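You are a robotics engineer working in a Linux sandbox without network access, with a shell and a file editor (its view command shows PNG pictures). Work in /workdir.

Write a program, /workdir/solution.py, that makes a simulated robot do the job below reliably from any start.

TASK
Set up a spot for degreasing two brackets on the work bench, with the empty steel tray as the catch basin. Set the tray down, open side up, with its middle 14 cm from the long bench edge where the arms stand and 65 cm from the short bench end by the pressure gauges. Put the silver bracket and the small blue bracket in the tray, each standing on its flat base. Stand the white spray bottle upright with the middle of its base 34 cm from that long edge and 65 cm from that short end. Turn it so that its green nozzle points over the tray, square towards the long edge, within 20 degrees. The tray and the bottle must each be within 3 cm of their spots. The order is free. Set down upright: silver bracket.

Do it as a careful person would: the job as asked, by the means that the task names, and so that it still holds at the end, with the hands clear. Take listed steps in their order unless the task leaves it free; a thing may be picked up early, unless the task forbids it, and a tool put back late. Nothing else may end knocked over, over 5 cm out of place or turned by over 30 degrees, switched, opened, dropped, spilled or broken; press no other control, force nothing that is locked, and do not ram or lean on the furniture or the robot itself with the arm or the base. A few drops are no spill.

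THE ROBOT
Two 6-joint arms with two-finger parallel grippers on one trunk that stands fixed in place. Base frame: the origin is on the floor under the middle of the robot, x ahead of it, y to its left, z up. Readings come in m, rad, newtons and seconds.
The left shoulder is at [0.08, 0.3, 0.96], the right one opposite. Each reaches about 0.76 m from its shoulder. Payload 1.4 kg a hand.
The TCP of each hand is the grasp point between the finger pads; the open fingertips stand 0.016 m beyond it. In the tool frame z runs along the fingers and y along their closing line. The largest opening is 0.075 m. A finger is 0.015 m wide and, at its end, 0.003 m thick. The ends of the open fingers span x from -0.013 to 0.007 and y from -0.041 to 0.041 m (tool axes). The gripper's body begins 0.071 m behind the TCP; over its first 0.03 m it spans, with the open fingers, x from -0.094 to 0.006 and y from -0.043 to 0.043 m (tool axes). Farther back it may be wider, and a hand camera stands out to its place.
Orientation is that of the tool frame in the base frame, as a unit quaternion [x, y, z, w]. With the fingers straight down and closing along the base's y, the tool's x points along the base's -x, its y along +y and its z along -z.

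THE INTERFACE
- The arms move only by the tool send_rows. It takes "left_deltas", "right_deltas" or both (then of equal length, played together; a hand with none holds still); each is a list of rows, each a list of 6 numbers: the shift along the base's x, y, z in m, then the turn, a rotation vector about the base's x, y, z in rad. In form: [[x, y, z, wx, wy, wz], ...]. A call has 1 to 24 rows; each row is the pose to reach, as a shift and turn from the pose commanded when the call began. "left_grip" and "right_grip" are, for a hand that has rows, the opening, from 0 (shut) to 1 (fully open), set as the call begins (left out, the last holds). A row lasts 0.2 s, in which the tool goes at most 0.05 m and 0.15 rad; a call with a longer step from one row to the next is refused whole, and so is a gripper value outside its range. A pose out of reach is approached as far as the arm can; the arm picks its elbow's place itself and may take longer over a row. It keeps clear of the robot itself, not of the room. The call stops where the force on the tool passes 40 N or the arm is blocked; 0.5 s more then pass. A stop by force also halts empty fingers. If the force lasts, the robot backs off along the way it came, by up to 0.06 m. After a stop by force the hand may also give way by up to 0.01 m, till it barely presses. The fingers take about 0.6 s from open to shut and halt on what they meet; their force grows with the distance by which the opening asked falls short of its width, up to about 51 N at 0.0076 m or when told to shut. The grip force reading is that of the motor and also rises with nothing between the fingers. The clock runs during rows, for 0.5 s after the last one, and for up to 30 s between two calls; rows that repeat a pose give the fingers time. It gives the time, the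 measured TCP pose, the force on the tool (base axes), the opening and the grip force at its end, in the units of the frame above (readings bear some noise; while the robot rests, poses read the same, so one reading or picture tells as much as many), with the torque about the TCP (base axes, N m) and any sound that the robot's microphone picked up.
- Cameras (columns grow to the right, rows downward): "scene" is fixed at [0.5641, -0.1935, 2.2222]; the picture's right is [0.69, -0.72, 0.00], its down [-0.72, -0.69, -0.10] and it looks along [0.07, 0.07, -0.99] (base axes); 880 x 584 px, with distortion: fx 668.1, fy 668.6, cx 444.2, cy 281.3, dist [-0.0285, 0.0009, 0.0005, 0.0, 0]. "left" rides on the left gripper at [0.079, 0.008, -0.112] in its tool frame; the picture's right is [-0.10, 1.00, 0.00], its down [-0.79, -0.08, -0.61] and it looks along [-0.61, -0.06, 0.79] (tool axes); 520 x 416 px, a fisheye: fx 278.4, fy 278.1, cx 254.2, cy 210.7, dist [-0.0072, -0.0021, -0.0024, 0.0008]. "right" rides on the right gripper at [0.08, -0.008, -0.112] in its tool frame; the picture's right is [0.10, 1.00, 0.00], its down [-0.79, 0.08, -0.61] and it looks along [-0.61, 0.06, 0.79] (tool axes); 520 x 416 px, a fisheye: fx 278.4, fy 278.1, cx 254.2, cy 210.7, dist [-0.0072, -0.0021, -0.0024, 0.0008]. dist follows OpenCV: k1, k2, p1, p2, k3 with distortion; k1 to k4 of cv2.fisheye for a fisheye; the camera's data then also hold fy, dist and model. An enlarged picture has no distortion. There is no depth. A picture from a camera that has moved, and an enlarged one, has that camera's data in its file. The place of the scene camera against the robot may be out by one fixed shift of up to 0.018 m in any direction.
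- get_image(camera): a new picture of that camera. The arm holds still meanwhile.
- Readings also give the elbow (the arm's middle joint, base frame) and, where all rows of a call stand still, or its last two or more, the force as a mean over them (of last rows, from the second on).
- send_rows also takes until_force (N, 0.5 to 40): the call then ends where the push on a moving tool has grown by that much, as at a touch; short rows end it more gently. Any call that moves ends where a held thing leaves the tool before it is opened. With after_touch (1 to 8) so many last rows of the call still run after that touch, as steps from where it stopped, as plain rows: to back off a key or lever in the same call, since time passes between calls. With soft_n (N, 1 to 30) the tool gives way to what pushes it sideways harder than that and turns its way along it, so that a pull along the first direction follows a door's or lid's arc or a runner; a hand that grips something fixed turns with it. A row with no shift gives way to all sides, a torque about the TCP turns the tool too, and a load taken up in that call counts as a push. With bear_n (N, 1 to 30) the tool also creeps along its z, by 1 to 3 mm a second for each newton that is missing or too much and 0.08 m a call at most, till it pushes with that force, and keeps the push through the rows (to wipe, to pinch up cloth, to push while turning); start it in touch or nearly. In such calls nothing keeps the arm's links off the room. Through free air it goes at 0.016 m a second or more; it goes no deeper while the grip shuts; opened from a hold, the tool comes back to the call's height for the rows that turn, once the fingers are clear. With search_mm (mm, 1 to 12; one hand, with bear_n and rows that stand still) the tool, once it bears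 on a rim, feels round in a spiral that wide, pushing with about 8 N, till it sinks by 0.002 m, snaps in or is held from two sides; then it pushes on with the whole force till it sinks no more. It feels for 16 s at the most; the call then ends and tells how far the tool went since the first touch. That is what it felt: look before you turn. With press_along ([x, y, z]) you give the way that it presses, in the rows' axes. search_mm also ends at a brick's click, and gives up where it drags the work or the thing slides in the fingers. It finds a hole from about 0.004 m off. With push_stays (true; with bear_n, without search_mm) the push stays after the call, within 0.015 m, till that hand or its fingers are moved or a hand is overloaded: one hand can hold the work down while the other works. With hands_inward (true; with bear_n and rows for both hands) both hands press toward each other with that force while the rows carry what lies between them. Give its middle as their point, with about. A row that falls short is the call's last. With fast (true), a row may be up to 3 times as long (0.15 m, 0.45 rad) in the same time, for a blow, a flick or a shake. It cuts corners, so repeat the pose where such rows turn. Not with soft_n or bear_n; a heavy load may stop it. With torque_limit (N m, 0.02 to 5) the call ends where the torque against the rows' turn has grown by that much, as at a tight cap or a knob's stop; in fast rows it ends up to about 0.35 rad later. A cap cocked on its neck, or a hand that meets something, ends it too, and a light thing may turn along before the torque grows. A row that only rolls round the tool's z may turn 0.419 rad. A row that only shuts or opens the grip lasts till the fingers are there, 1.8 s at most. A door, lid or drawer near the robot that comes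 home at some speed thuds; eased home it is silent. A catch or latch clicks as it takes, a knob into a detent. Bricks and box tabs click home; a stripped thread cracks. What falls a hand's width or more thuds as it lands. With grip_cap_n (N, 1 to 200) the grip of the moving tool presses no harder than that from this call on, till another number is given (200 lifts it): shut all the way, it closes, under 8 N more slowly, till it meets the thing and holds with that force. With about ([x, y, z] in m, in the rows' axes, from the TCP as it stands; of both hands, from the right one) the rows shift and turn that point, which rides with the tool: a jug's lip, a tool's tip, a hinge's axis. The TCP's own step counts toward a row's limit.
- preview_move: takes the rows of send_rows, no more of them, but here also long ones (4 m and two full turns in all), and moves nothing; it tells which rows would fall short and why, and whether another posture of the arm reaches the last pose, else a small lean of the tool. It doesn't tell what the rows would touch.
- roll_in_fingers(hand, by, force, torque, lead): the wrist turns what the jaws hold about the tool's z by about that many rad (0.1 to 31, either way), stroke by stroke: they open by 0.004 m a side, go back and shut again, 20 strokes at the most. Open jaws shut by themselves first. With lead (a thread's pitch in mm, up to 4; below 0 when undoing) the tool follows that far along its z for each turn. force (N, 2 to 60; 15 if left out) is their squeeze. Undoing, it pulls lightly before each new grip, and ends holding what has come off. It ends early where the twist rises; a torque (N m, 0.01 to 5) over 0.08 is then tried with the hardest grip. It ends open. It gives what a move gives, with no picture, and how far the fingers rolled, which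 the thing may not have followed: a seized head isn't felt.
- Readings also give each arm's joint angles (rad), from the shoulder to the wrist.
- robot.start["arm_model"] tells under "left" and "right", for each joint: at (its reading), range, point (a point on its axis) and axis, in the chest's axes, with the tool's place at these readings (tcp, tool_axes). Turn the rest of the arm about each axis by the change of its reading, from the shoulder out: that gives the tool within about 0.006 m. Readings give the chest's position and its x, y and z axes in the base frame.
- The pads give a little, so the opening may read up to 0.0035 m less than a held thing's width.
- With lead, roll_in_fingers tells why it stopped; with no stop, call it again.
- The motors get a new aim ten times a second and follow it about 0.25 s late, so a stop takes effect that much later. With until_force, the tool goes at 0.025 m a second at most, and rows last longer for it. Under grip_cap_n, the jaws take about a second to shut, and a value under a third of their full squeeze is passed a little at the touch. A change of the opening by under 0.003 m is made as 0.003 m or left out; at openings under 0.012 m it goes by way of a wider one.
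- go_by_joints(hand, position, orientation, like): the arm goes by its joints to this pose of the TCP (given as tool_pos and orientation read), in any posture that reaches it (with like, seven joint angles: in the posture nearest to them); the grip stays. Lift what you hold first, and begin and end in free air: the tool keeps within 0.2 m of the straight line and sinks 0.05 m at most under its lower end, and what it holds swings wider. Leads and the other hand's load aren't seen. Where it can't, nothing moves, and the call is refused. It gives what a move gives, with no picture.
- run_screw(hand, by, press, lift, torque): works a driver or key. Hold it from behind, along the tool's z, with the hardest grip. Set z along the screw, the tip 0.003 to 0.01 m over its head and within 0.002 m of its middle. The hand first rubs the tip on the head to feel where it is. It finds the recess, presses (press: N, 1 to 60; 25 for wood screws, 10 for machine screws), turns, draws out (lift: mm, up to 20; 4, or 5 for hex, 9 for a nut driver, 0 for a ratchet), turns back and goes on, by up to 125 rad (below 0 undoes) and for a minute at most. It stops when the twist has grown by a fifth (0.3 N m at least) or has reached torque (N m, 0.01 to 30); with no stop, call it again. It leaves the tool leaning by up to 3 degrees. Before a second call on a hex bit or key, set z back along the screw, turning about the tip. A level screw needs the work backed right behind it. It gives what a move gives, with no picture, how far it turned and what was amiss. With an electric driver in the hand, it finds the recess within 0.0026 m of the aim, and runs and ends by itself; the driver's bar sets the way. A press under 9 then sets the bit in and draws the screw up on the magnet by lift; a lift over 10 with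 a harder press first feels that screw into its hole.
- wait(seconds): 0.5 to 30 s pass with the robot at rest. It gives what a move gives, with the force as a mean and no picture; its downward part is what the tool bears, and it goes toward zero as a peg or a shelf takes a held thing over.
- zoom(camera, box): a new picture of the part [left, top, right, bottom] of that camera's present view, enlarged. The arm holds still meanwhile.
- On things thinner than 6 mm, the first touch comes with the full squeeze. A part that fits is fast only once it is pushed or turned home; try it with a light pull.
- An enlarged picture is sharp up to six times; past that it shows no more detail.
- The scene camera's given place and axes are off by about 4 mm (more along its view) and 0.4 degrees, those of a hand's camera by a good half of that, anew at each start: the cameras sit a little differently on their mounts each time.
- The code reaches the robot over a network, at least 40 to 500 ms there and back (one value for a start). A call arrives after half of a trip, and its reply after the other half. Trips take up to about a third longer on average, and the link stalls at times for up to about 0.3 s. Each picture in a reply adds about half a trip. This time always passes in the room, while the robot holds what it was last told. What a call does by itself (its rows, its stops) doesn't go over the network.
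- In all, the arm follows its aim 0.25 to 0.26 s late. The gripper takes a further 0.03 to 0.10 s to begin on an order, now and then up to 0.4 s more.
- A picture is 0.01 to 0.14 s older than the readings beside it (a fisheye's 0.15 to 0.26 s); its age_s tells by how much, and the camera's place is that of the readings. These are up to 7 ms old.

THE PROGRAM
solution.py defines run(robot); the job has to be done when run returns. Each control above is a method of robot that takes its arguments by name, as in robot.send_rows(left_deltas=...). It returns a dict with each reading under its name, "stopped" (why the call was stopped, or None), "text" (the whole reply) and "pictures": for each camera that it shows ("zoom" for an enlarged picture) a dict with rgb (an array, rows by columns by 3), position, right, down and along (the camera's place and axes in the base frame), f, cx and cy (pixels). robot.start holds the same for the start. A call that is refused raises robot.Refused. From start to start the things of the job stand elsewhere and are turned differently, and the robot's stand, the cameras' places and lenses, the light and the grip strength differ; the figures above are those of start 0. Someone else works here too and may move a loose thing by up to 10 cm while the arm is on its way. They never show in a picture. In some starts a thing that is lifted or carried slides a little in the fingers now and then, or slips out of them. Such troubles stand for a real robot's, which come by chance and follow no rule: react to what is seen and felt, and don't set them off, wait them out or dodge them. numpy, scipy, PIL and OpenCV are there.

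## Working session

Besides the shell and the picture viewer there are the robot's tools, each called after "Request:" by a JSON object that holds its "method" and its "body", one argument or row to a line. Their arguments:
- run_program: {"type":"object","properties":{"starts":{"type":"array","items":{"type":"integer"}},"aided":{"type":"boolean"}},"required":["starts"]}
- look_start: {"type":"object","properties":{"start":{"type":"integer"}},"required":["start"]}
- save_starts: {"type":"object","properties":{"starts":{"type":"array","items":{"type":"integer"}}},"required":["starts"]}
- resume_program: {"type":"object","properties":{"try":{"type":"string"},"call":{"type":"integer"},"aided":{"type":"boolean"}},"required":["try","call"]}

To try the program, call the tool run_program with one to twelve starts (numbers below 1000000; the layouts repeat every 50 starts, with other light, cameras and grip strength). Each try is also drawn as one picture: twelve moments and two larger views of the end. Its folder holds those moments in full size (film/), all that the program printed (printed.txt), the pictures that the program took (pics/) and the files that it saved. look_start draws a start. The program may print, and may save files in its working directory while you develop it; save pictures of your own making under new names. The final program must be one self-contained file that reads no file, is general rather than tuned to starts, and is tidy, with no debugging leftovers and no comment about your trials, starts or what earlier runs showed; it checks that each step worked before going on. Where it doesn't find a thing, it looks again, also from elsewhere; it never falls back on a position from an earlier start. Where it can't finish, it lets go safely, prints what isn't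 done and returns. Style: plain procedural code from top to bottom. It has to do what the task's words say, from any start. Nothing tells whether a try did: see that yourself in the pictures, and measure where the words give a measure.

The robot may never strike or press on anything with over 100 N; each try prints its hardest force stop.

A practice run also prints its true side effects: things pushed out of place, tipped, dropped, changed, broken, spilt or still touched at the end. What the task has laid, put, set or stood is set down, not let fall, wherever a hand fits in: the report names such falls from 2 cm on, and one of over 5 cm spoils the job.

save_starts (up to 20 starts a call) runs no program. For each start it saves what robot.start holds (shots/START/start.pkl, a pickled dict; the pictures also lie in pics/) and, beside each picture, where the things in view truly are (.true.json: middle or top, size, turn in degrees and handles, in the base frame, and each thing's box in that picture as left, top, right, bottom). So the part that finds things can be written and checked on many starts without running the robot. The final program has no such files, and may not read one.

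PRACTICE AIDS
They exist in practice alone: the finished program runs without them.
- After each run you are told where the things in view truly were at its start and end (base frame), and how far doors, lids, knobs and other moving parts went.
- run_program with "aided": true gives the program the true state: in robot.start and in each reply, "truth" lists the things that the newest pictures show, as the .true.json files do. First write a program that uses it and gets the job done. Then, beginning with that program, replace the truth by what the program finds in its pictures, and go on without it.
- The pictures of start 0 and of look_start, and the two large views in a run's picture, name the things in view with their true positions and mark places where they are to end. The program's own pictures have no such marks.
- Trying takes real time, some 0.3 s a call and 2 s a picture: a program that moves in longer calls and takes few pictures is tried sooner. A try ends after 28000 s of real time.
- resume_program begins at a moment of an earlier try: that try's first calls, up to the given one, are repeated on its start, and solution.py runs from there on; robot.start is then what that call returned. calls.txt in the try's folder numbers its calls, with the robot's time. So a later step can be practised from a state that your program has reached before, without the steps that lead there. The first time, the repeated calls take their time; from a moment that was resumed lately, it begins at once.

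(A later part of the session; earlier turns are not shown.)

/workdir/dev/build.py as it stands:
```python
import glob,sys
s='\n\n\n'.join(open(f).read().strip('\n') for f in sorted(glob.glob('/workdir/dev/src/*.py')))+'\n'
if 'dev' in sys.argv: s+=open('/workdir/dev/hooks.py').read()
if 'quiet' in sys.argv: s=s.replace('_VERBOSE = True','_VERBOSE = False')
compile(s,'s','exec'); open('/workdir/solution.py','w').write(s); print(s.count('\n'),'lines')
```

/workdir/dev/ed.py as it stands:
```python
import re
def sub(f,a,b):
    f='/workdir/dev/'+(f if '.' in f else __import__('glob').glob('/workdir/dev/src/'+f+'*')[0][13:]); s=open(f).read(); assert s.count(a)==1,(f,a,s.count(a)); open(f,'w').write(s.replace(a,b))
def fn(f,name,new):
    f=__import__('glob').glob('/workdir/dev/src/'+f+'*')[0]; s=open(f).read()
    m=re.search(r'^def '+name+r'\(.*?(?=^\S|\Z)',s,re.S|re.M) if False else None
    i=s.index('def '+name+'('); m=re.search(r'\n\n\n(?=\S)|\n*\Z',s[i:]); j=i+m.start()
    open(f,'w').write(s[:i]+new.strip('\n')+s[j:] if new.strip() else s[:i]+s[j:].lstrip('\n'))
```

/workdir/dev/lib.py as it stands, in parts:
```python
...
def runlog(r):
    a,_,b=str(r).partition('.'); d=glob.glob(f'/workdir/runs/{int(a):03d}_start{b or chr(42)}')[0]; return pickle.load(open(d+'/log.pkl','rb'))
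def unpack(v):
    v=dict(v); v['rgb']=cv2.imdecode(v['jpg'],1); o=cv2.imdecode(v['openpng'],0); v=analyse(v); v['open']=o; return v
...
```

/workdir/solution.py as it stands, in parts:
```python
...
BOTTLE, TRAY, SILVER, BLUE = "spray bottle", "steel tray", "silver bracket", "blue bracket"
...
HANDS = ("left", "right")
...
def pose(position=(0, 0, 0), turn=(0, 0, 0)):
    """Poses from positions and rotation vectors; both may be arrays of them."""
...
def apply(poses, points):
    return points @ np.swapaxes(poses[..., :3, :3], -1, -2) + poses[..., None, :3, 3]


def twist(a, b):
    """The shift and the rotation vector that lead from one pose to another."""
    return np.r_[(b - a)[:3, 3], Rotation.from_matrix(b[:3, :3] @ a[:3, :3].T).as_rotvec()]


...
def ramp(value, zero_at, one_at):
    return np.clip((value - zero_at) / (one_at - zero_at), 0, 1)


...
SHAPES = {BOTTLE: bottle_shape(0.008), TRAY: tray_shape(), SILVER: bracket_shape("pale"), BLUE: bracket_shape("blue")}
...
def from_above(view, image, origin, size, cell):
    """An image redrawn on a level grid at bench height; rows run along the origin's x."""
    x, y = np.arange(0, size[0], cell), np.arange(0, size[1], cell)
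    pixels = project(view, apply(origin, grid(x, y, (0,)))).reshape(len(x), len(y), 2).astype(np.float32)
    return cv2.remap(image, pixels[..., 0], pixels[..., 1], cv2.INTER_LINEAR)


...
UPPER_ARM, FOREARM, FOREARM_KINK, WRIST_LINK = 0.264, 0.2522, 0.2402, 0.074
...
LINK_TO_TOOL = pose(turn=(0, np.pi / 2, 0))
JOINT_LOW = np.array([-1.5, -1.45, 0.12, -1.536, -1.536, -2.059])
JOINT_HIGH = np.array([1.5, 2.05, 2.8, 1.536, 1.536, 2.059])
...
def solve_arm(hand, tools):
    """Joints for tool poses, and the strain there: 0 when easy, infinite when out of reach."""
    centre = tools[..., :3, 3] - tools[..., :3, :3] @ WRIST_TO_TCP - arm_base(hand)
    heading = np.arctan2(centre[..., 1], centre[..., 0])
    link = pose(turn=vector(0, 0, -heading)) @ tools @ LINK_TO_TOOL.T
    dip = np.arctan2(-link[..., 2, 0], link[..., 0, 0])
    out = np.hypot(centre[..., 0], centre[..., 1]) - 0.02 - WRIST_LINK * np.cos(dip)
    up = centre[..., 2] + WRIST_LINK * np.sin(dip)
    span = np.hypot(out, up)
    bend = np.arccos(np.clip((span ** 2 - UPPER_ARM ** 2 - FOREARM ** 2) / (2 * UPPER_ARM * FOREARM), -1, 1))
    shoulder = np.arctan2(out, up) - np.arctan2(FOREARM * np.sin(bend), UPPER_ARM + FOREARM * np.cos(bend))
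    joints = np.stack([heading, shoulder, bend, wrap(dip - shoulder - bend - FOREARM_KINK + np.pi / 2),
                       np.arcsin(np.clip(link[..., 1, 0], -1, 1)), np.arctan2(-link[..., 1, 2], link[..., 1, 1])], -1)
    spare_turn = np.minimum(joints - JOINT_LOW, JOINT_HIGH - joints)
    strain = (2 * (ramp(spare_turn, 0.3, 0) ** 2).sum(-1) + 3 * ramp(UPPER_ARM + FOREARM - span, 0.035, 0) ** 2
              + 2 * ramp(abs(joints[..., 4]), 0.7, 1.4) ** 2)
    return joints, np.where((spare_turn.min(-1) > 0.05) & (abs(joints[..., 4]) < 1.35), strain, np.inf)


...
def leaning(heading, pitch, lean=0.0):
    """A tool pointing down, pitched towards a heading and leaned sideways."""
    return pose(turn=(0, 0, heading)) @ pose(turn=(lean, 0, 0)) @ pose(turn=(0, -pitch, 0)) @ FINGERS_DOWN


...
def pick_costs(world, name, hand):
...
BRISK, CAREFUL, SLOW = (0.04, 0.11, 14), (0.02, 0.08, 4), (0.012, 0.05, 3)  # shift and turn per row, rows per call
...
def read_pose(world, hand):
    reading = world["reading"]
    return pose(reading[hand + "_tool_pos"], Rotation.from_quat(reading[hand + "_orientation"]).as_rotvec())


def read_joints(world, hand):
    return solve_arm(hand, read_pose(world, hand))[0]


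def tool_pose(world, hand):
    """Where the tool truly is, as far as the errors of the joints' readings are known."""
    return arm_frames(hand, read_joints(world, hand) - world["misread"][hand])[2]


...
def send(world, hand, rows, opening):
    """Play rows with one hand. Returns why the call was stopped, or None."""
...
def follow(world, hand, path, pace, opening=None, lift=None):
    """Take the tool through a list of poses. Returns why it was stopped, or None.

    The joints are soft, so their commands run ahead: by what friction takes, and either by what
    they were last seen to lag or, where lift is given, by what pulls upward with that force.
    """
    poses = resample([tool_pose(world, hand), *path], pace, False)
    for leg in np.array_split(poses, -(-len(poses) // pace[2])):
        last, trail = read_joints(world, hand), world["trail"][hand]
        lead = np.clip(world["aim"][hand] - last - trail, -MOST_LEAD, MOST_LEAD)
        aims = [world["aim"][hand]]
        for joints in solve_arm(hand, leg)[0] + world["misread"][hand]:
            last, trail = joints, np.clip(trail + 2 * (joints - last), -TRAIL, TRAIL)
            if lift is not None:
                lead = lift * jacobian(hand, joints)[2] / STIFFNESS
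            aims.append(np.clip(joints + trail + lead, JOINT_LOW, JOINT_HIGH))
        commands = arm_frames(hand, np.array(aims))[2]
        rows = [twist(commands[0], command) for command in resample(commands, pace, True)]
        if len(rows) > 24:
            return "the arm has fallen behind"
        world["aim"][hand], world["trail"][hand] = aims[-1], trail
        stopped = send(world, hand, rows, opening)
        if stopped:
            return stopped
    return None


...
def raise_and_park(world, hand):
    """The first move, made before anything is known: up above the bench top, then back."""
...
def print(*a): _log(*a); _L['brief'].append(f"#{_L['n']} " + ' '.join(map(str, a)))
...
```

View /workdir/runs/009_start20/film.png

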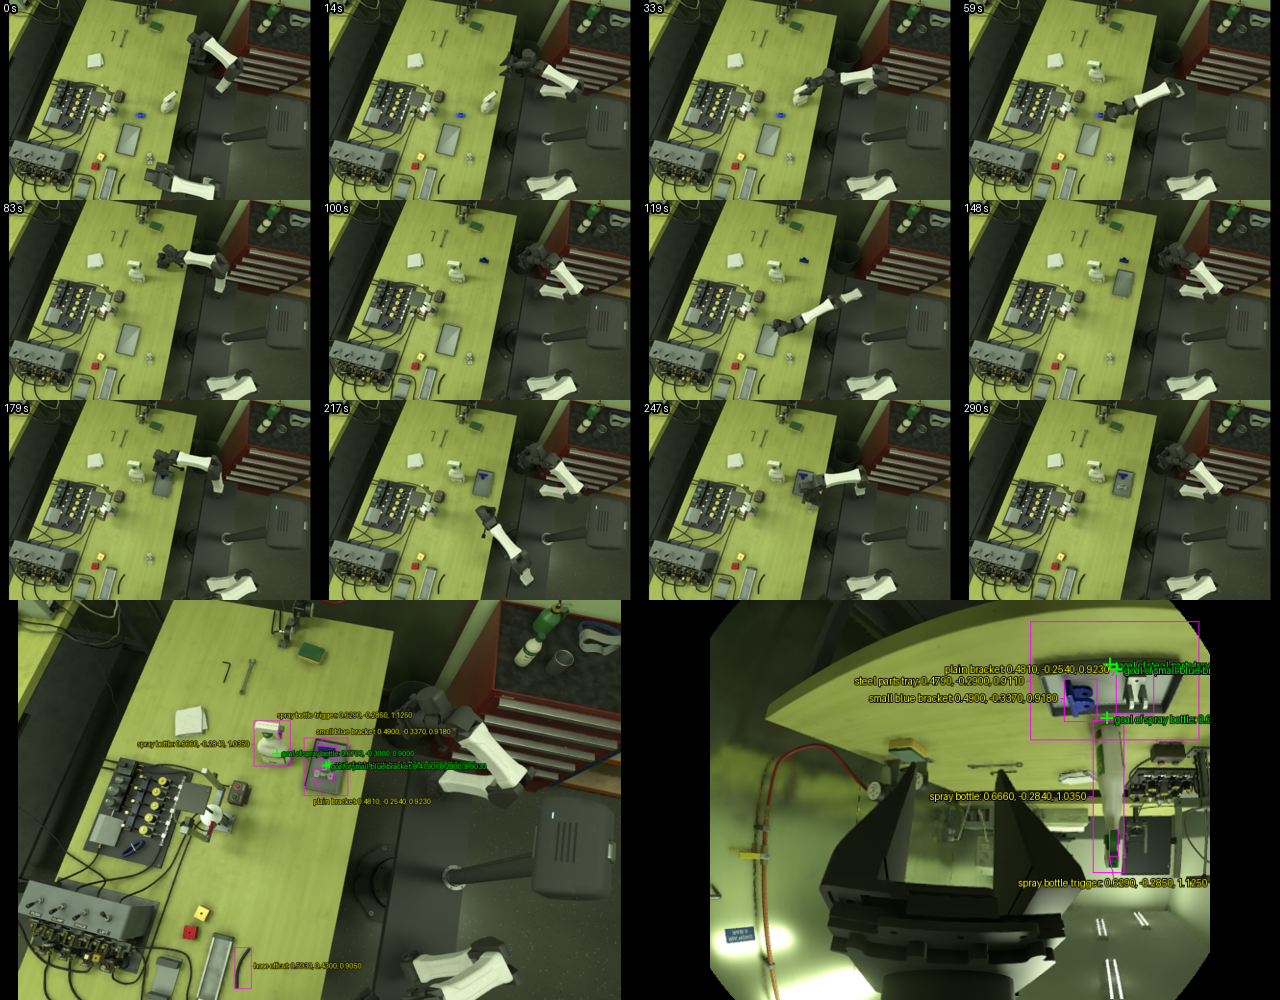

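```bash
cd /workdir/dev; cat >> lib.py <<'E'
def world_of(L,k):
    w=dict(L['surveys'][k]); w['scene']=unpack(w['scene']); return w
def showmap(w,plan=None):
    im=np.zeros(w['clutter'][0][1].shape+(3,),np.uint8); im[w['clutter'][0][1]<=0]=(120,120,120); im[w['clutter'][1][1]<=0]=(60,60,200)
    top=from_above(w['scene'],w['scene']['rgb'],w['bench']@pose((-.1,-.1,0)),(im.shape[0]*.004-1e-6,im.shape[1]*.004-1e-6),.004)[...,::-1]
    im=np.where(im>0,im//2+top//2,top); im=cv2.resize(im,None,fx=3,fy=3,interpolation=0)
    def px(p): return ((apply(np.linalg.inv(w['bench']),p)[:,1::-1]/.004+25.5)*3).astype(np.int32)
    for n,p in w['places'].items():
        for part in SHAPES[n]['parts']: cv2.polylines(im,[cv2.convexHull(px(apply(p,part)))],True,(255,0,255))
    if plan: cv2.polylines(im,[px(plan['path'][:,:3,3])],False,(0,0,255))
    return im[:600][::-1,::-1].copy()
E
python - <<'E'
from lib import *
L=runlog('9.1'); w=world_of(L,-1); print(w['places'].keys()); cv2.imwrite('a.jpg',showmap(w))
if SILVER in w['places']:
  for h in HANDS: print(h,np.sort(pick_costs(w,SILVER,h))[:5])
E
tail -12 ../runs/009_start1/log.txt | cut -c1-170
python build.py; cat >> ../solution.py <<'E'

def run(robot):
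    np.set_printoptions(precision=1, suppress=True)
    world = {"robot": robot, "reading": robot.start, "aim": {}, "trail": {}, "misread": dict.fromkeys(HANDS, np.zeros(6))}
    h = "right"; raise_and_park(world, h)
    follow(world, h, [pose((0.5, -0.4, 1.0)) @ leaning(0, 0.5)], BRISK)
    P0 = read_pose(world, h); c = np.zeros(3)
    for d, hold in [((0,0,0),0),((0,0,0),0),((0,0,30),0),((0,0,0),0),((0,0,0),0),((0,0,-5),0),((0,0,0),0),((0,0,-5),0),((0,0,-5),0),((0,0,-5),0),((0,0,0),0),((0,0,5),0),((0,0,5),0),((0,0,5),0),((0,0,-25),3),((0,0,0),0),((0,0,25),3),((0,0,0),0),((5,0,0),0),((5,0,0),0),((30,0,0),0),((0,0,0),0),((-5,0,0),0),((-5,0,0),0),((-30,0,0),3),((0,0,0),0),((0,5,0),0),((0,5,0),0),((0,-5,0),0),((0,-5,0),0)]:
        c += d; send(world, h, np.outer([.6, 1] + [1] * hold, np.r_[np.array(d) / 1000, 0, 0, 0]), None)
        print(d, hold, 'lag', c - twist(P0, read_pose(world, h))[:3] * 1000, world["reading"][h + "_contact_force"])
E
```

```text
dict_keys(['spray bottle', 'steel tray', 'blue bracket', 'silver bracket'])
left [inf inf inf inf inf]
right [inf inf inf inf inf]
      #112 t164.3 l n4 d[-19.  10.  47.] -> [ 467. -140.  971.] F[6.3, -6.9, 1.4] w0.0457   
      #113 t165.6 l n3 d[-21.  13.  25.] -> [ 445. -127.  996.] F[5.6, -6.2, 2.3] w0.0457   
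      #114 t168.3 l n10 d[ 38. 318.  97.] -> [ 484.  190. 1096.] F[6.3, -2.6, 3.8] w0.0457   
      #115 t170.9 l n10 d[-231.  224.    3.] -> [ 254.  417. 1105.] F[3.6, -1.1, 4.5] w0.0457   
     placed err [ 0 -1  0] 1deg
   survey #115
    fit27 #117 zoom spray  q0.71 at [ 0.67 -0.18  0.9 ] d[0 0 0] tilt[ 0. -0.] err [3 1 0] 1deg 0.6s
    fit28 #118 zoom steel  q0.85 at [ 0.487 -0.189  0.9  ] d[0 0 0] tilt[0. 0.] err [ 5 -2  0] 1deg 0.4s
    fit29 #119 zoom blue b q0.85 at [ 0.49  -0.144  0.904] d[2 2 0] tilt[-0. -0.] err [4 0 0] 0deg 0.6s
    fit30 #120 zoom silver q0.58 at [0.765 0.093 0.9  ] d[0 0 0] tilt[-0.  0.] err [ 257 -213    0] 73deg 0.7s
PLAN none ['silver bracket']
Not done: silver bracket.
1357 lines
```

Request:
{"method": "run_program", "body": {
  "starts": [20],
  "aided": true
}}

```text
start 20: the program ran to its end; ended at 40 s after 32 calls; force stops 0; side effects: none; picture: runs/010_start20/film.png
truly, at the start (base frame, m): steel parts tray middle [0.619, 0.156, 0.911], turned -90.0 degrees; work bench front top [0.46, -0.13, 0.9], turned -90.0 degrees; plain bracket middle [0.451, 0.241, 0.919], turned 110.0 degrees; parts tray top [0.619, 0.156, 0.903], turned -90.0 degrees; small blue bracket middle [0.58, -0.021, 0.919], turned 7.0 degrees; spray bottle middle [0.405, -0.122, 1.035], turned 50.0 degrees; work bench top [0.85, -0.48, 0.9], turned -90.0 degrees; hose offcut middle [0.593, 0.43, 0.905], turned -90.0 degrees; spray bottle trigger middle [0.382, -0.15, 1.125], turned to -0.0 degrees (shut 0.0, open 20.0)
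truly, at the end (base frame, m): steel parts tray middle [0.619, 0.156, 0.911], turned -90.0 degrees; work bench front top [0.46, -0.13, 0.9], turned -90.0 degrees; plain bracket middle [0.451, 0.241, 0.919], turned 110.0 degrees; parts tray top [0.619, 0.156, 0.903], turned -90.0 degrees; small blue bracket middle [0.58, -0.021, 0.919], turned 7.0 degrees; spray bottle middle [0.405, -0.122, 1.035], turned 50.0 degrees; work bench top [0.85, -0.48, 0.9], turned -90.0 degrees; hose offcut middle [0.593, 0.43, 0.905], turned -90.0 degrees; air vent button middle [0.766, -0.138, 0.938], slid to -0.0 (shut 0.0, open 0.003); sponge middle [0.64, -0.75, 0.916]; air start button middle [0.766, -0.098, 0.938], slid to -0.0 (shut 0.0, open 0.003); spanner middle [0.87, -0.6, 0.904], turned -90.0 degrees
truly, parts that move: spray bottle trigger turns from 0 (shut) to 20 (open) degrees: -0 at the start, -0 to -0 on the way, -0 at the end; air vent button slides from 0 (shut) to 3 (open) mm: -0 at the start, -0 to -0 on the way, -0 at the end; air start button slides from 0 (shut) to 3 (open) mm: -0 at the start, -0 to -0 on the way, -0 at the end
(0, 0, 0) 0 lag [-0.1 -0.2 -0.1] [-3.7, 0.8, -1.4]
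(0, 0, 0) 0 lag [-0.2 -0.2 -0.1] [-4.6, 0.5, -2.6]
(0, 0, 30) 0 lag [-0.3  0.7  0.4] [-1.4, 0.9, -0.9]
(0, 0, 0) 0 lag [-0.5 -0.1  0.3] [-4.3, 1.1, -2.0]
(0, 0, 0) 0 lag [-0.5 -0.1  0.3] [-5.1, 1.1, -2.0]
(0, 0, -5) 0 lag [-1.2  0.2 -3.4] [0.0, -1.3, 2.3]
(0, 0, 0) 0 lag [-1.1  0.2 -3.3] [0.7, -0.1, 2.1]
(0, 0, -5) 0 lag [-1.4 -0.1 -2.1] [1.0, 0.0, 1.6]
(0, 0, -5) 0 lag [-1.4  0.  -0.6] [-0.1, -0.4, 0.8]
(0, 0, -5) 0 lag [-1.5  0.3  1.2] [2.9, -0.8, 1.8]
(0, 0, 0) 0 lag [-1.5  0.3  1.3] [2.8, -1.1, 2.6]
(0, 0, 5) 0 lag [-1.  -0.4  4.8] [-3.3, 1.2, -2.3]
(0, 0, 5) 0 lag [-1.1 -0.4  3.5] [-4.4, 0.6, -3.0]
(0, 0, 5) 0 lag [-0.7 -0.7  1.9] [-3.0, 0.6, -2.8]
(0, 0, -25) 3 lag [-1.6 -0.2  5. ] [3.7, -1.1, 2.2]
(0, 0, 0) 0 lag [-1.5 -0.6  5.8] [4.1, -1.9, 1.9]
(0, 0, 25) 3 lag [-0.7 -0.7  1.1] [-5.4, 0.8, -3.8]
(0, 0, 0) 0 lag [-0.8 -0.8  1.1] [-5.3, 0.3, -2.9]
(5, 0, 0) 0 lag [-0.6 -0.1 -0.8] [-5.5, 0.7, -3.9]
(5, 0, 0) 0 lag [-0.2  0.7 -1.2] [-6.3, 0.4, -3.1]
(30, 0, 0) 0 lag [-1.9 -0.4 -1.9] [-8.2, 0.8, -4.4]
(0, 0, 0) 0 lag [-1.9 -0.5 -1.9] [-7.3, 0.7, -3.8]
(-5, 0, 0) 0 lag [-2.7 -1.  10.3] [6.8, -1.7, 2.5]
(-5, 0, 0) 0 lag [-1.9 -2.   7.6] [8.6, -2.0, 3.1]
(-30, 0, 0) 3 lag [-2.6 -4.1  5. ] [5.4, -0.9, 2.8]
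(0, 0, 0) 0 lag [-2.6 -4.1  5. ] [4.9, -2.1, 2.4]
(0, 5, 0) 0 lag [-2.1 -1.1  5.9] [6.2, -1.7, 2.5]
(0, 5, 0) 0 lag [-2.  -0.5  5.9] [5.6, -1.9, 2.3]
(0, -5, 0) 0 lag [-1.5 -3.1  6.1] [1.7, 0.4, 0.3]
(0, -5, 0) 0 lag [-1.2 -4.6  5.6] [-0.9, 1.5, -1.4]
```

View /workdir/dev/a.jpg

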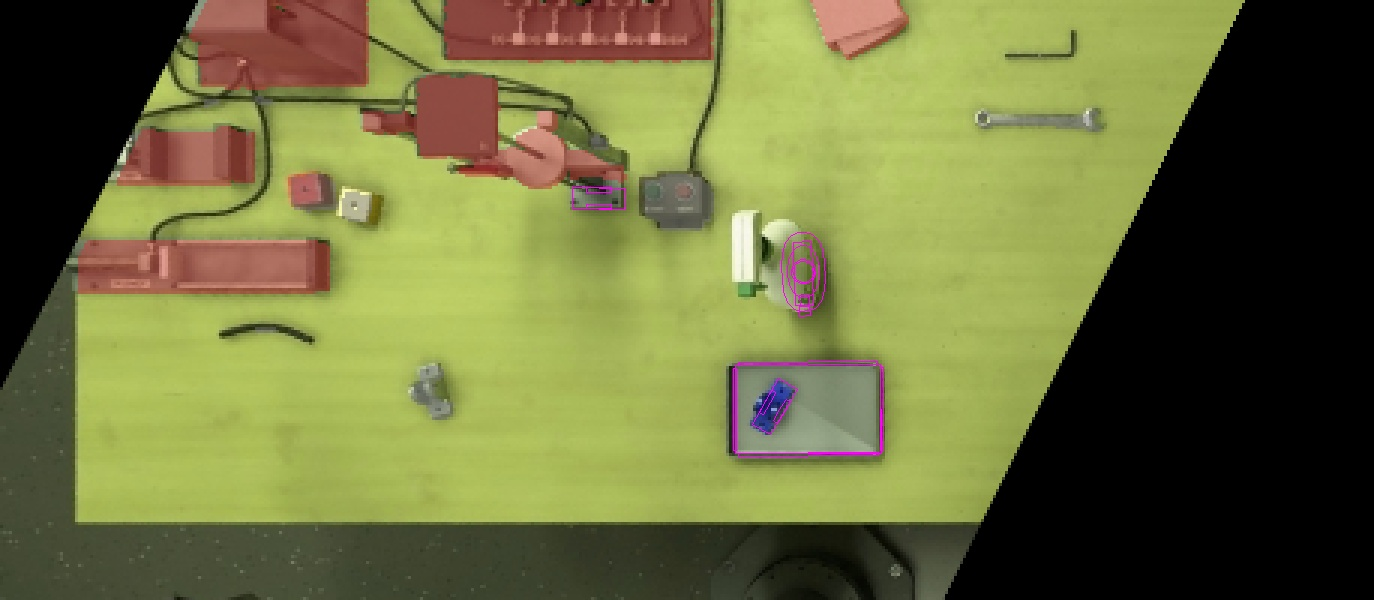

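```bash
cd /workdir/dev; python build.py; sed -i 's/trail + 2 \* (joints - last)/trail + GAIN * (joints - last)/' ../solution.py; cat >> ../solution.py <<'E'

def run(robot):
    global TRAIL, GAIN
    np.set_printoptions(precision=1, suppress=True); GAIN = 1; T0 = TRAIL.copy()
    world = {"robot": robot, "reading": robot.start, "aim": {}, "trail": {}, "misread": dict.fromkeys(HANDS, np.zeros(6))}
    h = "right"; raise_and_park(world, h)
    for scale, GAIN in [(0, 1), (.5, 2), (.5, .5), (1, .5), (1, 2)]:
        TRAIL = T0 * scale; rng = np.random.default_rng(1)
        P = pose((0.5, -0.45, 1.02)) @ leaning(0, 0.6); follow(world, h, [P], BRISK); big = []; small = []
        for i in range(10):
            G = pose((0.53, -0.45, 1.02) + rng.uniform(-1, 1, 3) * (.06, .06, .02)) @ leaning(0, 0.6)
            follow(world, h, [G], CAREFUL); big.append(twist(tool_pose(world, h), G)[:3])
            follow(world, h, [G], SLOW); small.append(twist(tool_pose(world, h), G)[:3])
        print(scale, GAIN, 'rms', np.sqrt(np.mean(np.square(big), 0)) * 1000, 'max', abs(np.array(big)).max(0) * 1000, 'then', np.sqrt(np.mean(np.square(small), 0)) * 1000, abs(np.array(small)).max(0) * 1000)
E
```

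```text
1357 lines
```

Request:
{"method": "run_program", "body": {
  "starts": [20,1],
  "aided": true
}}

```text
start 20: the program ran to its end; ended at 182 s after 131 calls; force stops 0; side effects: none; picture: runs/011_start20/film.png
truly, at the start (base frame, m): steel parts tray middle [0.619, 0.156, 0.911], turned -90.0 degrees; work bench front top [0.46, -0.13, 0.9], turned -90.0 degrees; plain bracket middle [0.451, 0.241, 0.919], turned 110.0 degrees; parts tray top [0.619, 0.156, 0.903], turned -90.0 degrees; small blue bracket middle [0.58, -0.021, 0.919], turned 7.0 degrees; spray bottle middle [0.405, -0.122, 1.035], turned 50.0 degrees; work bench top [0.85, -0.48, 0.9], turned -90.0 degrees; hose offcut middle [0.593, 0.43, 0.905], turned -90.0 degrees; spray bottle trigger middle [0.382, -0.15, 1.125], turned to -0.0 degrees (shut 0.0, open 20.0)
truly, at the end (base frame, m): steel parts tray middle [0.619, 0.156, 0.911], turned -90.0 degrees; work bench front top [0.46, -0.13, 0.9], turned -90.0 degrees; plain bracket middle [0.451, 0.241, 0.919], turned 110.0 degrees; parts tray top [0.619, 0.156, 0.903], turned -90.0 degrees; small blue bracket middle [0.58, -0.021, 0.919], turned 7.0 degrees; spray bottle middle [0.405, -0.122, 1.035], turned 50.0 degrees; work bench top [0.85, -0.48, 0.9], turned -90.0 degrees; sponge middle [0.64, -0.75, 0.916]; hose offcut middle [0.593, 0.43, 0.905], turned -90.0 degrees; spanner middle [0.87, -0.6, 0.904], turned -90.0 degrees; supply gauge needle middle [0.665, -0.879, 1.009], turned to -0.0 degrees (shut 0.0, open 270.0); regulator knob middle [0.71, -0.88, 1.061], turned to 120.0 degrees (shut 0.0, open 180.0); air vent button middle [0.766, -0.138, 0.938], slid to -0.0 (shut 0.0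, open 0.003)
truly, parts that move: spray bottle trigger turns from 0 (shut) to 20 (open) degrees: -0 at the start, -0 to -0 on the way, -0 at the end; air vent button slides from 0 (shut) to 3 (open) mm: -0 at the start, -0 to -0 on the way, -0 at the end; air start button slides from 0 (shut) to 3 (open) mm: -0 at the start, -0 to -0 on the way, -0 at the end; supply gauge needle turns from 0 (shut) to 270 (open) degrees: -0 at the start, -0 to -0 on the way, -0 at the end; regulator knob turns from 0 (shut) to 180 (open) degrees: 120 at the start, 120 to 120 on the way, 120 at the end
0 1 rms [ 4.1  2.3 12. ] max [12.1  4.2 35.5] then [ 4.7  1.5 16. ] [14.8  4.1 49.9]
0.5 2 rms [ 3.7  1.7 11.6] max [11.1  4.  35.4] then [ 4.   1.5 11.4] [12.5  4.4 34.6]
0.5 0.5 rms [ 5.9  2.2 14.3] max [18.3  6.1 43.8] then [ 5.1  1.7 11.8] [16.   5.3 36.7]
1 0.5 rms [ 5.9  2.8 15.6] max [17.7  8.4 47.2] then [ 4.2  1.4 12. ] [12.6  4.2 37.1]
1 2 rms [ 6.3  2.5 15.2] max [19.8  7.6 47.2] then [ 3.8  1.4 12.7] [11.8  4.1 38.4]

start 1: the program ran to its end; ended at 182 s after 133 calls; force stops 0; side effects: none; picture: runs/011_start1/film.png
truly, at the start (base frame, m): steel parts tray middle [0.622, 0.336, 0.911], turned -90.0 degrees; work bench front top [0.46, -0.03, 0.9], turned -90.0 degrees; plain bracket middle [0.508, 0.306, 0.919], turned 17.0 degrees; parts tray top [0.622, 0.336, 0.903], turned -90.0 degrees; small blue bracket middle [0.544, 0.141, 0.919], turned 108.0 degrees; spray bottle middle [0.514, -0.004, 1.035], turned 50.0 degrees; work bench top [0.85, -0.38, 0.9], turned -90.0 degrees; hose offcut middle [0.582, 0.53, 0.905], turned -90.0 degrees; spray bottle trigger middle [0.491, -0.032, 1.125], turned to -0.0 degrees (shut 0.0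, open 20.0)
truly, at the end (base frame, m): steel parts tray middle [0.622, 0.336, 0.911], turned -90.0 degrees; work bench front top [0.46, -0.03, 0.9], turned -90.0 degrees; plain bracket middle [0.508, 0.306, 0.919], turned 17.0 degrees; parts tray top [0.622, 0.336, 0.903], turned -90.0 degrees; small blue bracket middle [0.544, 0.141, 0.919], turned 108.0 degrees; spray bottle middle [0.514, -0.004, 1.035], turned 50.0 degrees; work bench top [0.85, -0.38, 0.9], turned -90.0 degrees; sponge middle [0.64, -0.65, 0.916]; supply gauge needle middle [0.665, -0.779, 1.009], turned to -0.0 degrees (shut 0.0, open 270.0); regulator knob middle [0.71, -0.78, 1.061], turned to 120.0 degrees (shut 0.0, open 180.0); hose offcut middle [0.582, 0.53, 0.905], turned -90.0 degrees; spray bottle trigger middle [0.491, -0.032, 1.125], turned to -0.0 degrees (shut 0.0, open 20.0); spanner middle [0.87, -0.5, 0.904], turned -90.0 degrees
truly, parts that move: spray bottle trigger turns from 0 (shut) to 20 (open) degrees: -0 at the start, -0 to -0 on the way, -0 at the end; regulator knob turns from 0 (shut) to 180 (open) degrees: 120 at the start, 120 to 120 on the way, 120 at the end; air vent button slides from 0 (shut) to 3 (open) mm: -0 at the start, -0 to -0 on the way, -0 at the end; supply gauge needle turns from 0 (shut) to 270 (open) degrees: -0 at the start, -0 to -0 on the way, -0 at the end
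0 1 rms [ 7.3  3.1 16.9] max [21.5  7.9 51.4] then [ 9.   3.3 21.6] [28.1 10.2 67.5]
0.5 2 rms [ 7.1  3.2 16.3] max [21.2  9.2 50. ] then [ 6.   2.3 15.6] [18.5  7.  48.8]
0.5 0.5 rms [ 6.1  2.1 16.4] max [18.1  5.9 49.2] then [ 5.4  1.9 13.7] [15.8  5.1 42.2]
1 0.5 rms [ 5.8  2.7 14.6] max [17.5  8.  44.4] then [ 7.4  2.9 19.5] [23.   8.9 60. ]
1 2 rms [ 6.4  2.9 18. ] max [19.7  8.8 55.9] then [3.5 1.4 9.3] [ 9.6  3.9 28.5]
```

```bash
cd /workdir/dev; python - <<'E'
from lib import *
rng=np.random.default_rng(1)
for i in range(10):
    G = pose((0.53, -0.45, 1.02) + rng.uniform(-1, 1, 3) * (.06, .06, .02)) @ leaning(0, 0.6); print(G[:3,3],*solve_arm('right',G))
E
python - <<'E'
s=open('/workdir/solution.py').read()
s=s.replace("[(0, 1), (.5, 2), (.5, .5), (1, .5), (1, 2)]","[(.5, 2)]").replace("small.append(twist(tool_pose(world, h), G)[:3])","small.append(twist(tool_pose(world, h), G)[:3]); print(big[-1]*1000, small[-1]*1000, (world['aim'][h]-read_joints(world,h))*1000, world['reading'][h+'_contact_force'], world['reading']['stopped'], [world['reading'][a] for a in world['reading'] if 'reach' in a])")
open('/workdir/solution.py','w').write(s)
E
```

```text
[ 0.531 -0.396  1.006] [-0.228  0.445  1.002  0.867  0.128 -0.189] 0.0
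[ 0.584 -0.473  1.017] [-0.354  0.999  0.     1.332  0.197 -0.296] inf
[ 0.569 -0.461  1.022] [-0.342  0.797  0.359  1.174  0.191 -0.286] 1.8335490040225262
[ 0.473 -0.42   1.022] [-0.324  0.247  1.205  0.874  0.181 -0.271] 0.0
[ 0.51  -0.415  1.012] [-0.286  0.379  1.068  0.873  0.16  -0.238] 0.0
[ 0.524 -0.494  1.016] [-0.445  0.593  0.729  1.027  0.245 -0.375] 0.0032419682844535298
[ 0.494 -0.479  1.03 ] [-0.442  0.439  0.907  1.001  0.244 -0.373] 0.0
[ 0.504 -0.452  1.039] [-0.375  0.435  0.877  1.022  0.208 -0.314] 0.0
[ 0.585 -0.423  1.022] [-0.257  0.829  0.302  1.185  0.144 -0.214] 2.3832764433840943
[ 0.503 -0.491  1.039] [-0.459  0.518  0.752  1.081  0.253 -0.387] 0.0
```

Request:
{"method": "run_program", "body": {
  "starts": [1],
  "aided": true
}}

```text
start 1: the program ran to its end; ended at 40 s after 28 calls; force stops 0; side effects: none; picture: runs/012_start1/film.png
truly, at the start (base frame, m): steel parts tray middle [0.622, 0.336, 0.911], turned -90.0 degrees; work bench front top [0.46, -0.03, 0.9], turned -90.0 degrees; plain bracket middle [0.508, 0.306, 0.919], turned 17.0 degrees; parts tray top [0.622, 0.336, 0.903], turned -90.0 degrees; small blue bracket middle [0.544, 0.141, 0.919], turned 108.0 degrees; spray bottle middle [0.514, -0.004, 1.035], turned 50.0 degrees; work bench top [0.85, -0.38, 0.9], turned -90.0 degrees; hose offcut middle [0.582, 0.53, 0.905], turned -90.0 degrees; spray bottle trigger middle [0.491, -0.032, 1.125], turned to -0.0 degrees (shut 0.0, open 20.0)
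truly, at the end (base frame, m): steel parts tray middle [0.622, 0.336, 0.911], turned -90.0 degrees; work bench front top [0.46, -0.03, 0.9], turned -90.0 degrees; plain bracket middle [0.508, 0.306, 0.919], turned 17.0 degrees; parts tray top [0.622, 0.336, 0.903], turned -90.0 degrees; small blue bracket middle [0.544, 0.141, 0.919], turned 108.0 degrees; spray bottle middle [0.514, -0.004, 1.035], turned 50.0 degrees; work bench top [0.85, -0.38, 0.9], turned -90.0 degrees; sponge middle [0.64, -0.65, 0.916]; supply gauge needle middle [0.665, -0.779, 1.009], turned to -0.0 degrees (shut 0.0, open 270.0); regulator knob middle [0.71, -0.78, 1.061], turned to 120.0 degrees (shut 0.0, open 180.0); hose offcut middle [0.582, 0.53, 0.905], turned -90.0 degrees; spray bottle trigger middle [0.491, -0.032, 1.125], turned to -0.0 degrees (shut 0.0, open 20.0); spanner middle [0.87, -0.5, 0.904], turned -90.0 degrees
truly, parts that move: spray bottle trigger turns from 0 (shut) to 20 (open) degrees: -0 at the start, -0 to -0 on the way, -0 at the end; regulator knob turns from 0 (shut) to 180 (open) degrees: 120 at the start, 120 to 120 on the way, 120 at the end; air vent button slides from 0 (shut) to 3 (open) mm: -0 at the start, -0 to -0 on the way, -0 at the end; supply gauge needle turns from 0 (shut) to 270 (open) degrees: -0 at the start, -0 to -0 on the way, -0 at the end
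[-1.  -2.   0.8] [-1.7 -0.1  2.9] [ 0.1 -7.1  5.5 -5.7 -5.8  2.2] [5.4, -1.1, 2.7] None []
[20.9 -8.7 55.1] [13.7 -5.4 36.2] [ -2.6 -27.9  45.9 -28.1   0.8  -3.3] [-1.9, 0.8, -1.1] None []
[ 2.1  1.3 -3.3] [ 2.3 -1.8  5.2] [  1.9  26.  -48.6  24.5  -1.7   1.5] [-12.3, 4.7, -5.5] None []
[-1.9  1.3 -3.9] [ 0.4 -0.4 -0.9] [ 1.1 -1.9  2.6  6.3  4.4  2.2] [-1.0, 0.6, -0.6] None []
[ 2.6 -0.1 -3.6] [ 0.4 -0.1 -1.3] [  4.8  10.5  -4.7 -10.2  -6.4   4.2] [-3.1, 0.1, -0.7] None []
[-0.2 -0.7  0.8] [-1.  -0.1 -0.8] [ -4.5  13.9 -12.4  10.5   6.3  -9.3] [-10.6, 6.4, -5.7] None []
[-3.2  1.8  4.4] [ 1.5 -1.1  1.3] [ -0.1 -18.5  18.4 -12.9  -4.1   0.3] [4.6, -2.7, 3.1] None []
[0.6 2.  1.8] [ 0.5 -0.1  0.7] [  4.5 -10.3  -7.5   5.3  -4.7   4.8] [1.7, -2.1, 0.2] None []
[ 1.2 -0.4 -3. ] [-1.1 -0.2  3.1] [  5.   10.5  -6.5  -0.2 -10.7  -0.7] [0.4, 0.0, 0.6] None []
[-2.   1.9 -9.6] [ 2.6 -0.9 -0.5] [  3.6  -1.9 -11.    9.1  -6.5  -4.3] [-2.7, 1.5, -1.8] None []
0.5 2 rms [ 6.9  3.1 17.9] max [20.9  8.7 55.1] then [ 4.6  1.9 11.7] [13.7  5.4 36.2]
```

```bash
cd /workdir/dev; python - <<'E'
from ed import *
sub('30','-1.45, 0.12,','-1.45, -9.0,')
sub('30','/ (2 * UPPER_ARM * FOREARM), -1, 1))','/ (2 * UPPER_ARM * FOREARM), -1, 0.985))')
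sub('30','''    strain = (2 * (ramp(spare_turn, 0.3, 0) ** 2).sum(-1) + 3 * ramp(UPPER_ARM + FOREARM - span, 0.035, 0) ** 2''','''    spare_reach = UPPER_ARM + FOREARM - span
    strain = (2 * (ramp(spare_turn, 0.3, 0) ** 2).sum(-1) + 3 * ramp(spare_reach, 0.035, 0) ** 2''')
sub('30','(spare_turn.min(-1) > 0.05) &','(spare_turn.min(-1) > 0.05) & (spare_reach > 0.003) &')
E
python build.py; sed -i 's/trail + 2 \* (joints - last)/trail + GAIN * (joints - last)/' ../solution.py; cat >> ../solution.py <<'E'

def run(robot):
    global TRAIL, GAIN
    np.set_printoptions(precision=1, suppress=True); GAIN = 1; T0 = TRAIL.copy()
    world = {"robot": robot, "reading": robot.start, "aim": {}, "trail": {}, "misread": dict.fromkeys(HANDS, np.zeros(6))}
    h = "right"; raise_and_park(world, h)
    for scale, GAIN in [(0, 1), (.5, 2), (.5, .5), (1, .5), (1, .2), (1, 2)]:
        TRAIL = T0 * scale; rng = np.random.default_rng(2)
        P = pose((0.5, -0.45, 1.0)) @ leaning(0, 0.7); follow(world, h, [P], BRISK); big = []; small = []
        for i in range(16):
            G = pose((0.52, -0.45, 0.99) + rng.uniform(-1, 1, 3) * (.05, .05, .02)) @ leaning(0, 0.7)
            follow(world, h, [G], CAREFUL); big.append(twist(tool_pose(world, h), G)[:3])
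            follow(world, h, [G], SLOW); small.append(twist(tool_pose(world, h), G)[:3])
        print(scale, GAIN, 'rms', np.sqrt(np.mean(np.square(big), 0)) * 1000, 'max', abs(np.array(big)).max(0) * 1000, 'then', np.sqrt(np.mean(np.square(small), 0)) * 1000, abs(np.array(small)).max(0) * 1000)
E
```

```text
1358 lines
```

Request:
{"method": "run_program", "body": {
  "starts": [20,1],
  "aided": true
}}

```text
start 20: the program ran to its end; ended at 282 s after 217 calls; force stops 0; side effects: none; picture: runs/013_start20/film.png
truly, at the start (base frame, m): steel parts tray middle [0.619, 0.156, 0.911], turned -90.0 degrees; work bench front top [0.46, -0.13, 0.9], turned -90.0 degrees; plain bracket middle [0.451, 0.241, 0.919], turned 110.0 degrees; parts tray top [0.619, 0.156, 0.903], turned -90.0 degrees; small blue bracket middle [0.58, -0.021, 0.919], turned 7.0 degrees; spray bottle middle [0.405, -0.122, 1.035], turned 50.0 degrees; work bench top [0.85, -0.48, 0.9], turned -90.0 degrees; hose offcut middle [0.593, 0.43, 0.905], turned -90.0 degrees; spray bottle trigger middle [0.382, -0.15, 1.125], turned to -0.0 degrees (shut 0.0, open 20.0)
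truly, at the end (base frame, m): steel parts tray middle [0.619, 0.156, 0.911], turned -90.0 degrees; work bench front top [0.46, -0.13, 0.9], turned -90.0 degrees; plain bracket middle [0.451, 0.241, 0.919], turned 110.0 degrees; parts tray top [0.619, 0.156, 0.903], turned -90.0 degrees; small blue bracket middle [0.58, -0.021, 0.919], turned 7.0 degrees; spray bottle middle [0.405, -0.122, 1.035], turned 50.0 degrees; work bench top [0.85, -0.48, 0.9], turned -90.0 degrees; sponge middle [0.64, -0.75, 0.916]; hose offcut middle [0.593, 0.43, 0.905], turned -90.0 degrees; air vent button middle [0.766, -0.138, 0.938], slid to -0.0 (shut 0.0, open 0.003); line gauge needle middle [0.726, -0.781, 0.974], turned to -0.0 degrees (shut 0.0, open 270.0); spanner middle [0.87, -0.6, 0.904], turned -90.0 degrees; air start button middle [0.766, -0.098, 0.938], slid to -0.0 (shut 0.0, open 0.003)
truly, parts that move: spray bottle trigger turns from 0 (shut) to 20 (open) degrees: -0 at the start, -0 to -0 on the way, -0 at the end; air vent button slides from 0 (shut) to 3 (open) mm: -0 at the start, -0 to -0 on the way, -0 at the end; air start button slides from 0 (shut) to 3 (open) mm: -0 at the start, -0 to -0 on the way, -0 at the end; supply gauge needle turns from 0 (shut) to 270 (open) degrees: -0 at the start, -0 to -0 on the way, -0 at the end; regulator knob turns from 0 (shut) to 180 (open) degrees: 120 at the start, 120 to 120 on the way, 120 at the end; line gauge needle turns from 0 (shut) to 270 (open) degrees: -0 at the start, -0 to -0 on the way, -0 at the end
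0 1 rms [2.6 2.5 4.9] max [5.6 5.4 8.9] then [0.8 0.9 1.4] [1.8 2.2 2.8]
0.5 2 rms [1.4 1.5 5.5] max [ 3.4  3.1 10.4] then [0.9 0.6 1.6] [2.  1.4 3.4]
0.5 0.5 rms [1.1 1.4 5.5] max [ 3.   2.6 10.3] then [1.  0.6 1.3] [2.5 1.4 3.7]
1 0.5 rms [0.9 0.8 4.1] max [2.5 1.7 7.1] then [1.1 0.6 1.8] [2.7 1.1 5.2]
1 0.2 rms [1.4 1.  6. ] max [ 2.9  2.  10.6] then [1.2 0.5 2.2] [2.8 1.  5.2]
1 2 rms [1.1 1.  5.1] max [ 2.2  2.  10.6] then [1.1 0.5 2.5] [2.8 1.1 5.8]

start 1: the program ran to its end; ended at 275 s after 217 calls; force stops 0; side effects: none; picture: runs/013_start1/film.png
truly, at the start (base frame, m): steel parts tray middle [0.622, 0.336, 0.911], turned -90.0 degrees; work bench front top [0.46, -0.03, 0.9], turned -90.0 degrees; plain bracket middle [0.508, 0.306, 0.919], turned 17.0 degrees; parts tray top [0.622, 0.336, 0.903], turned -90.0 degrees; small blue bracket middle [0.544, 0.141, 0.919], turned 108.0 degrees; spray bottle middle [0.514, -0.004, 1.035], turned 50.0 degrees; work bench top [0.85, -0.38, 0.9], turned -90.0 degrees; hose offcut middle [0.582, 0.53, 0.905], turned -90.0 degrees; spray bottle trigger middle [0.491, -0.032, 1.125], turned to -0.0 degrees (shut 0.0, open 20.0)
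truly, at the end (base frame, m): steel parts tray middle [0.622, 0.336, 0.911], turned -90.0 degrees; work bench front top [0.46, -0.03, 0.9], turned -90.0 degrees; plain bracket middle [0.508, 0.306, 0.919], turned 17.0 degrees; parts tray top [0.622, 0.336, 0.903], turned -90.0 degrees; small blue bracket middle [0.544, 0.141, 0.919], turned 108.0 degrees; spray bottle middle [0.514, -0.004, 1.035], turned 50.0 degrees; work bench top [0.85, -0.38, 0.9], turned -90.0 degrees; sponge middle [0.64, -0.65, 0.916]; supply gauge needle middle [0.665, -0.779, 1.009], turned to -0.0 degrees (shut 0.0, open 270.0); spanner middle [0.87, -0.5, 0.904], turned -90.0 degrees; hose offcut middle [0.582, 0.53, 0.905], turned -90.0 degrees; spray bottle trigger middle [0.491, -0.032, 1.125], turned to -0.0 degrees (shut 0.0, open 20.0); regulator knob middle [0.71, -0.78, 1.061], turned to 120.0 degrees (shut 0.0, open 180.0)
truly, parts that move: spray bottle trigger turns from 0 (shut) to 20 (open) degrees: -0 at the start, -0 to -0 on the way, -0 at the end; regulator knob turns from 0 (shut) to 180 (open) degrees: 120 at the start, 120 to 120 on the way, 120 at the end; air vent button slides from 0 (shut) to 3 (open) mm: -0 at the start, -0 to -0 on the way, -0 at the end; supply gauge needle turns from 0 (shut) to 270 (open) degrees: -0 at the start, -0 to -0 on the way, -0 at the end
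0 1 rms [3.1 1.6 3.3] max [6.7 3.7 7.5] then [1.  0.6 1.5] [2.1 1.3 4. ]
0.5 2 rms [1.7 1.1 4.3] max [4.3 2.1 7.9] then [1.  0.7 2. ] [2.6 1.3 6.5]
0.5 0.5 rms [2.2 1.  4.7] max [4.9 1.7 8.5] then [0.9 0.5 1.4] [2.5 1.  3. ]
1 0.5 rms [0.9 0.6 3.8] max [1.5 1.5 6.7] then [0.9 0.5 1.8] [2.1 1.  3.5]
1 0.2 rms [1.9 1.2 5.5] max [ 3.5  2.2 12.4] then [1.6 0.8 2.8] [3.7 1.3 6.2]
1 2 rms [1.1 0.7 4.5] max [3.  1.3 7.5] then [1.2 0.5 1.5] [2.5 1.  3.1]
```

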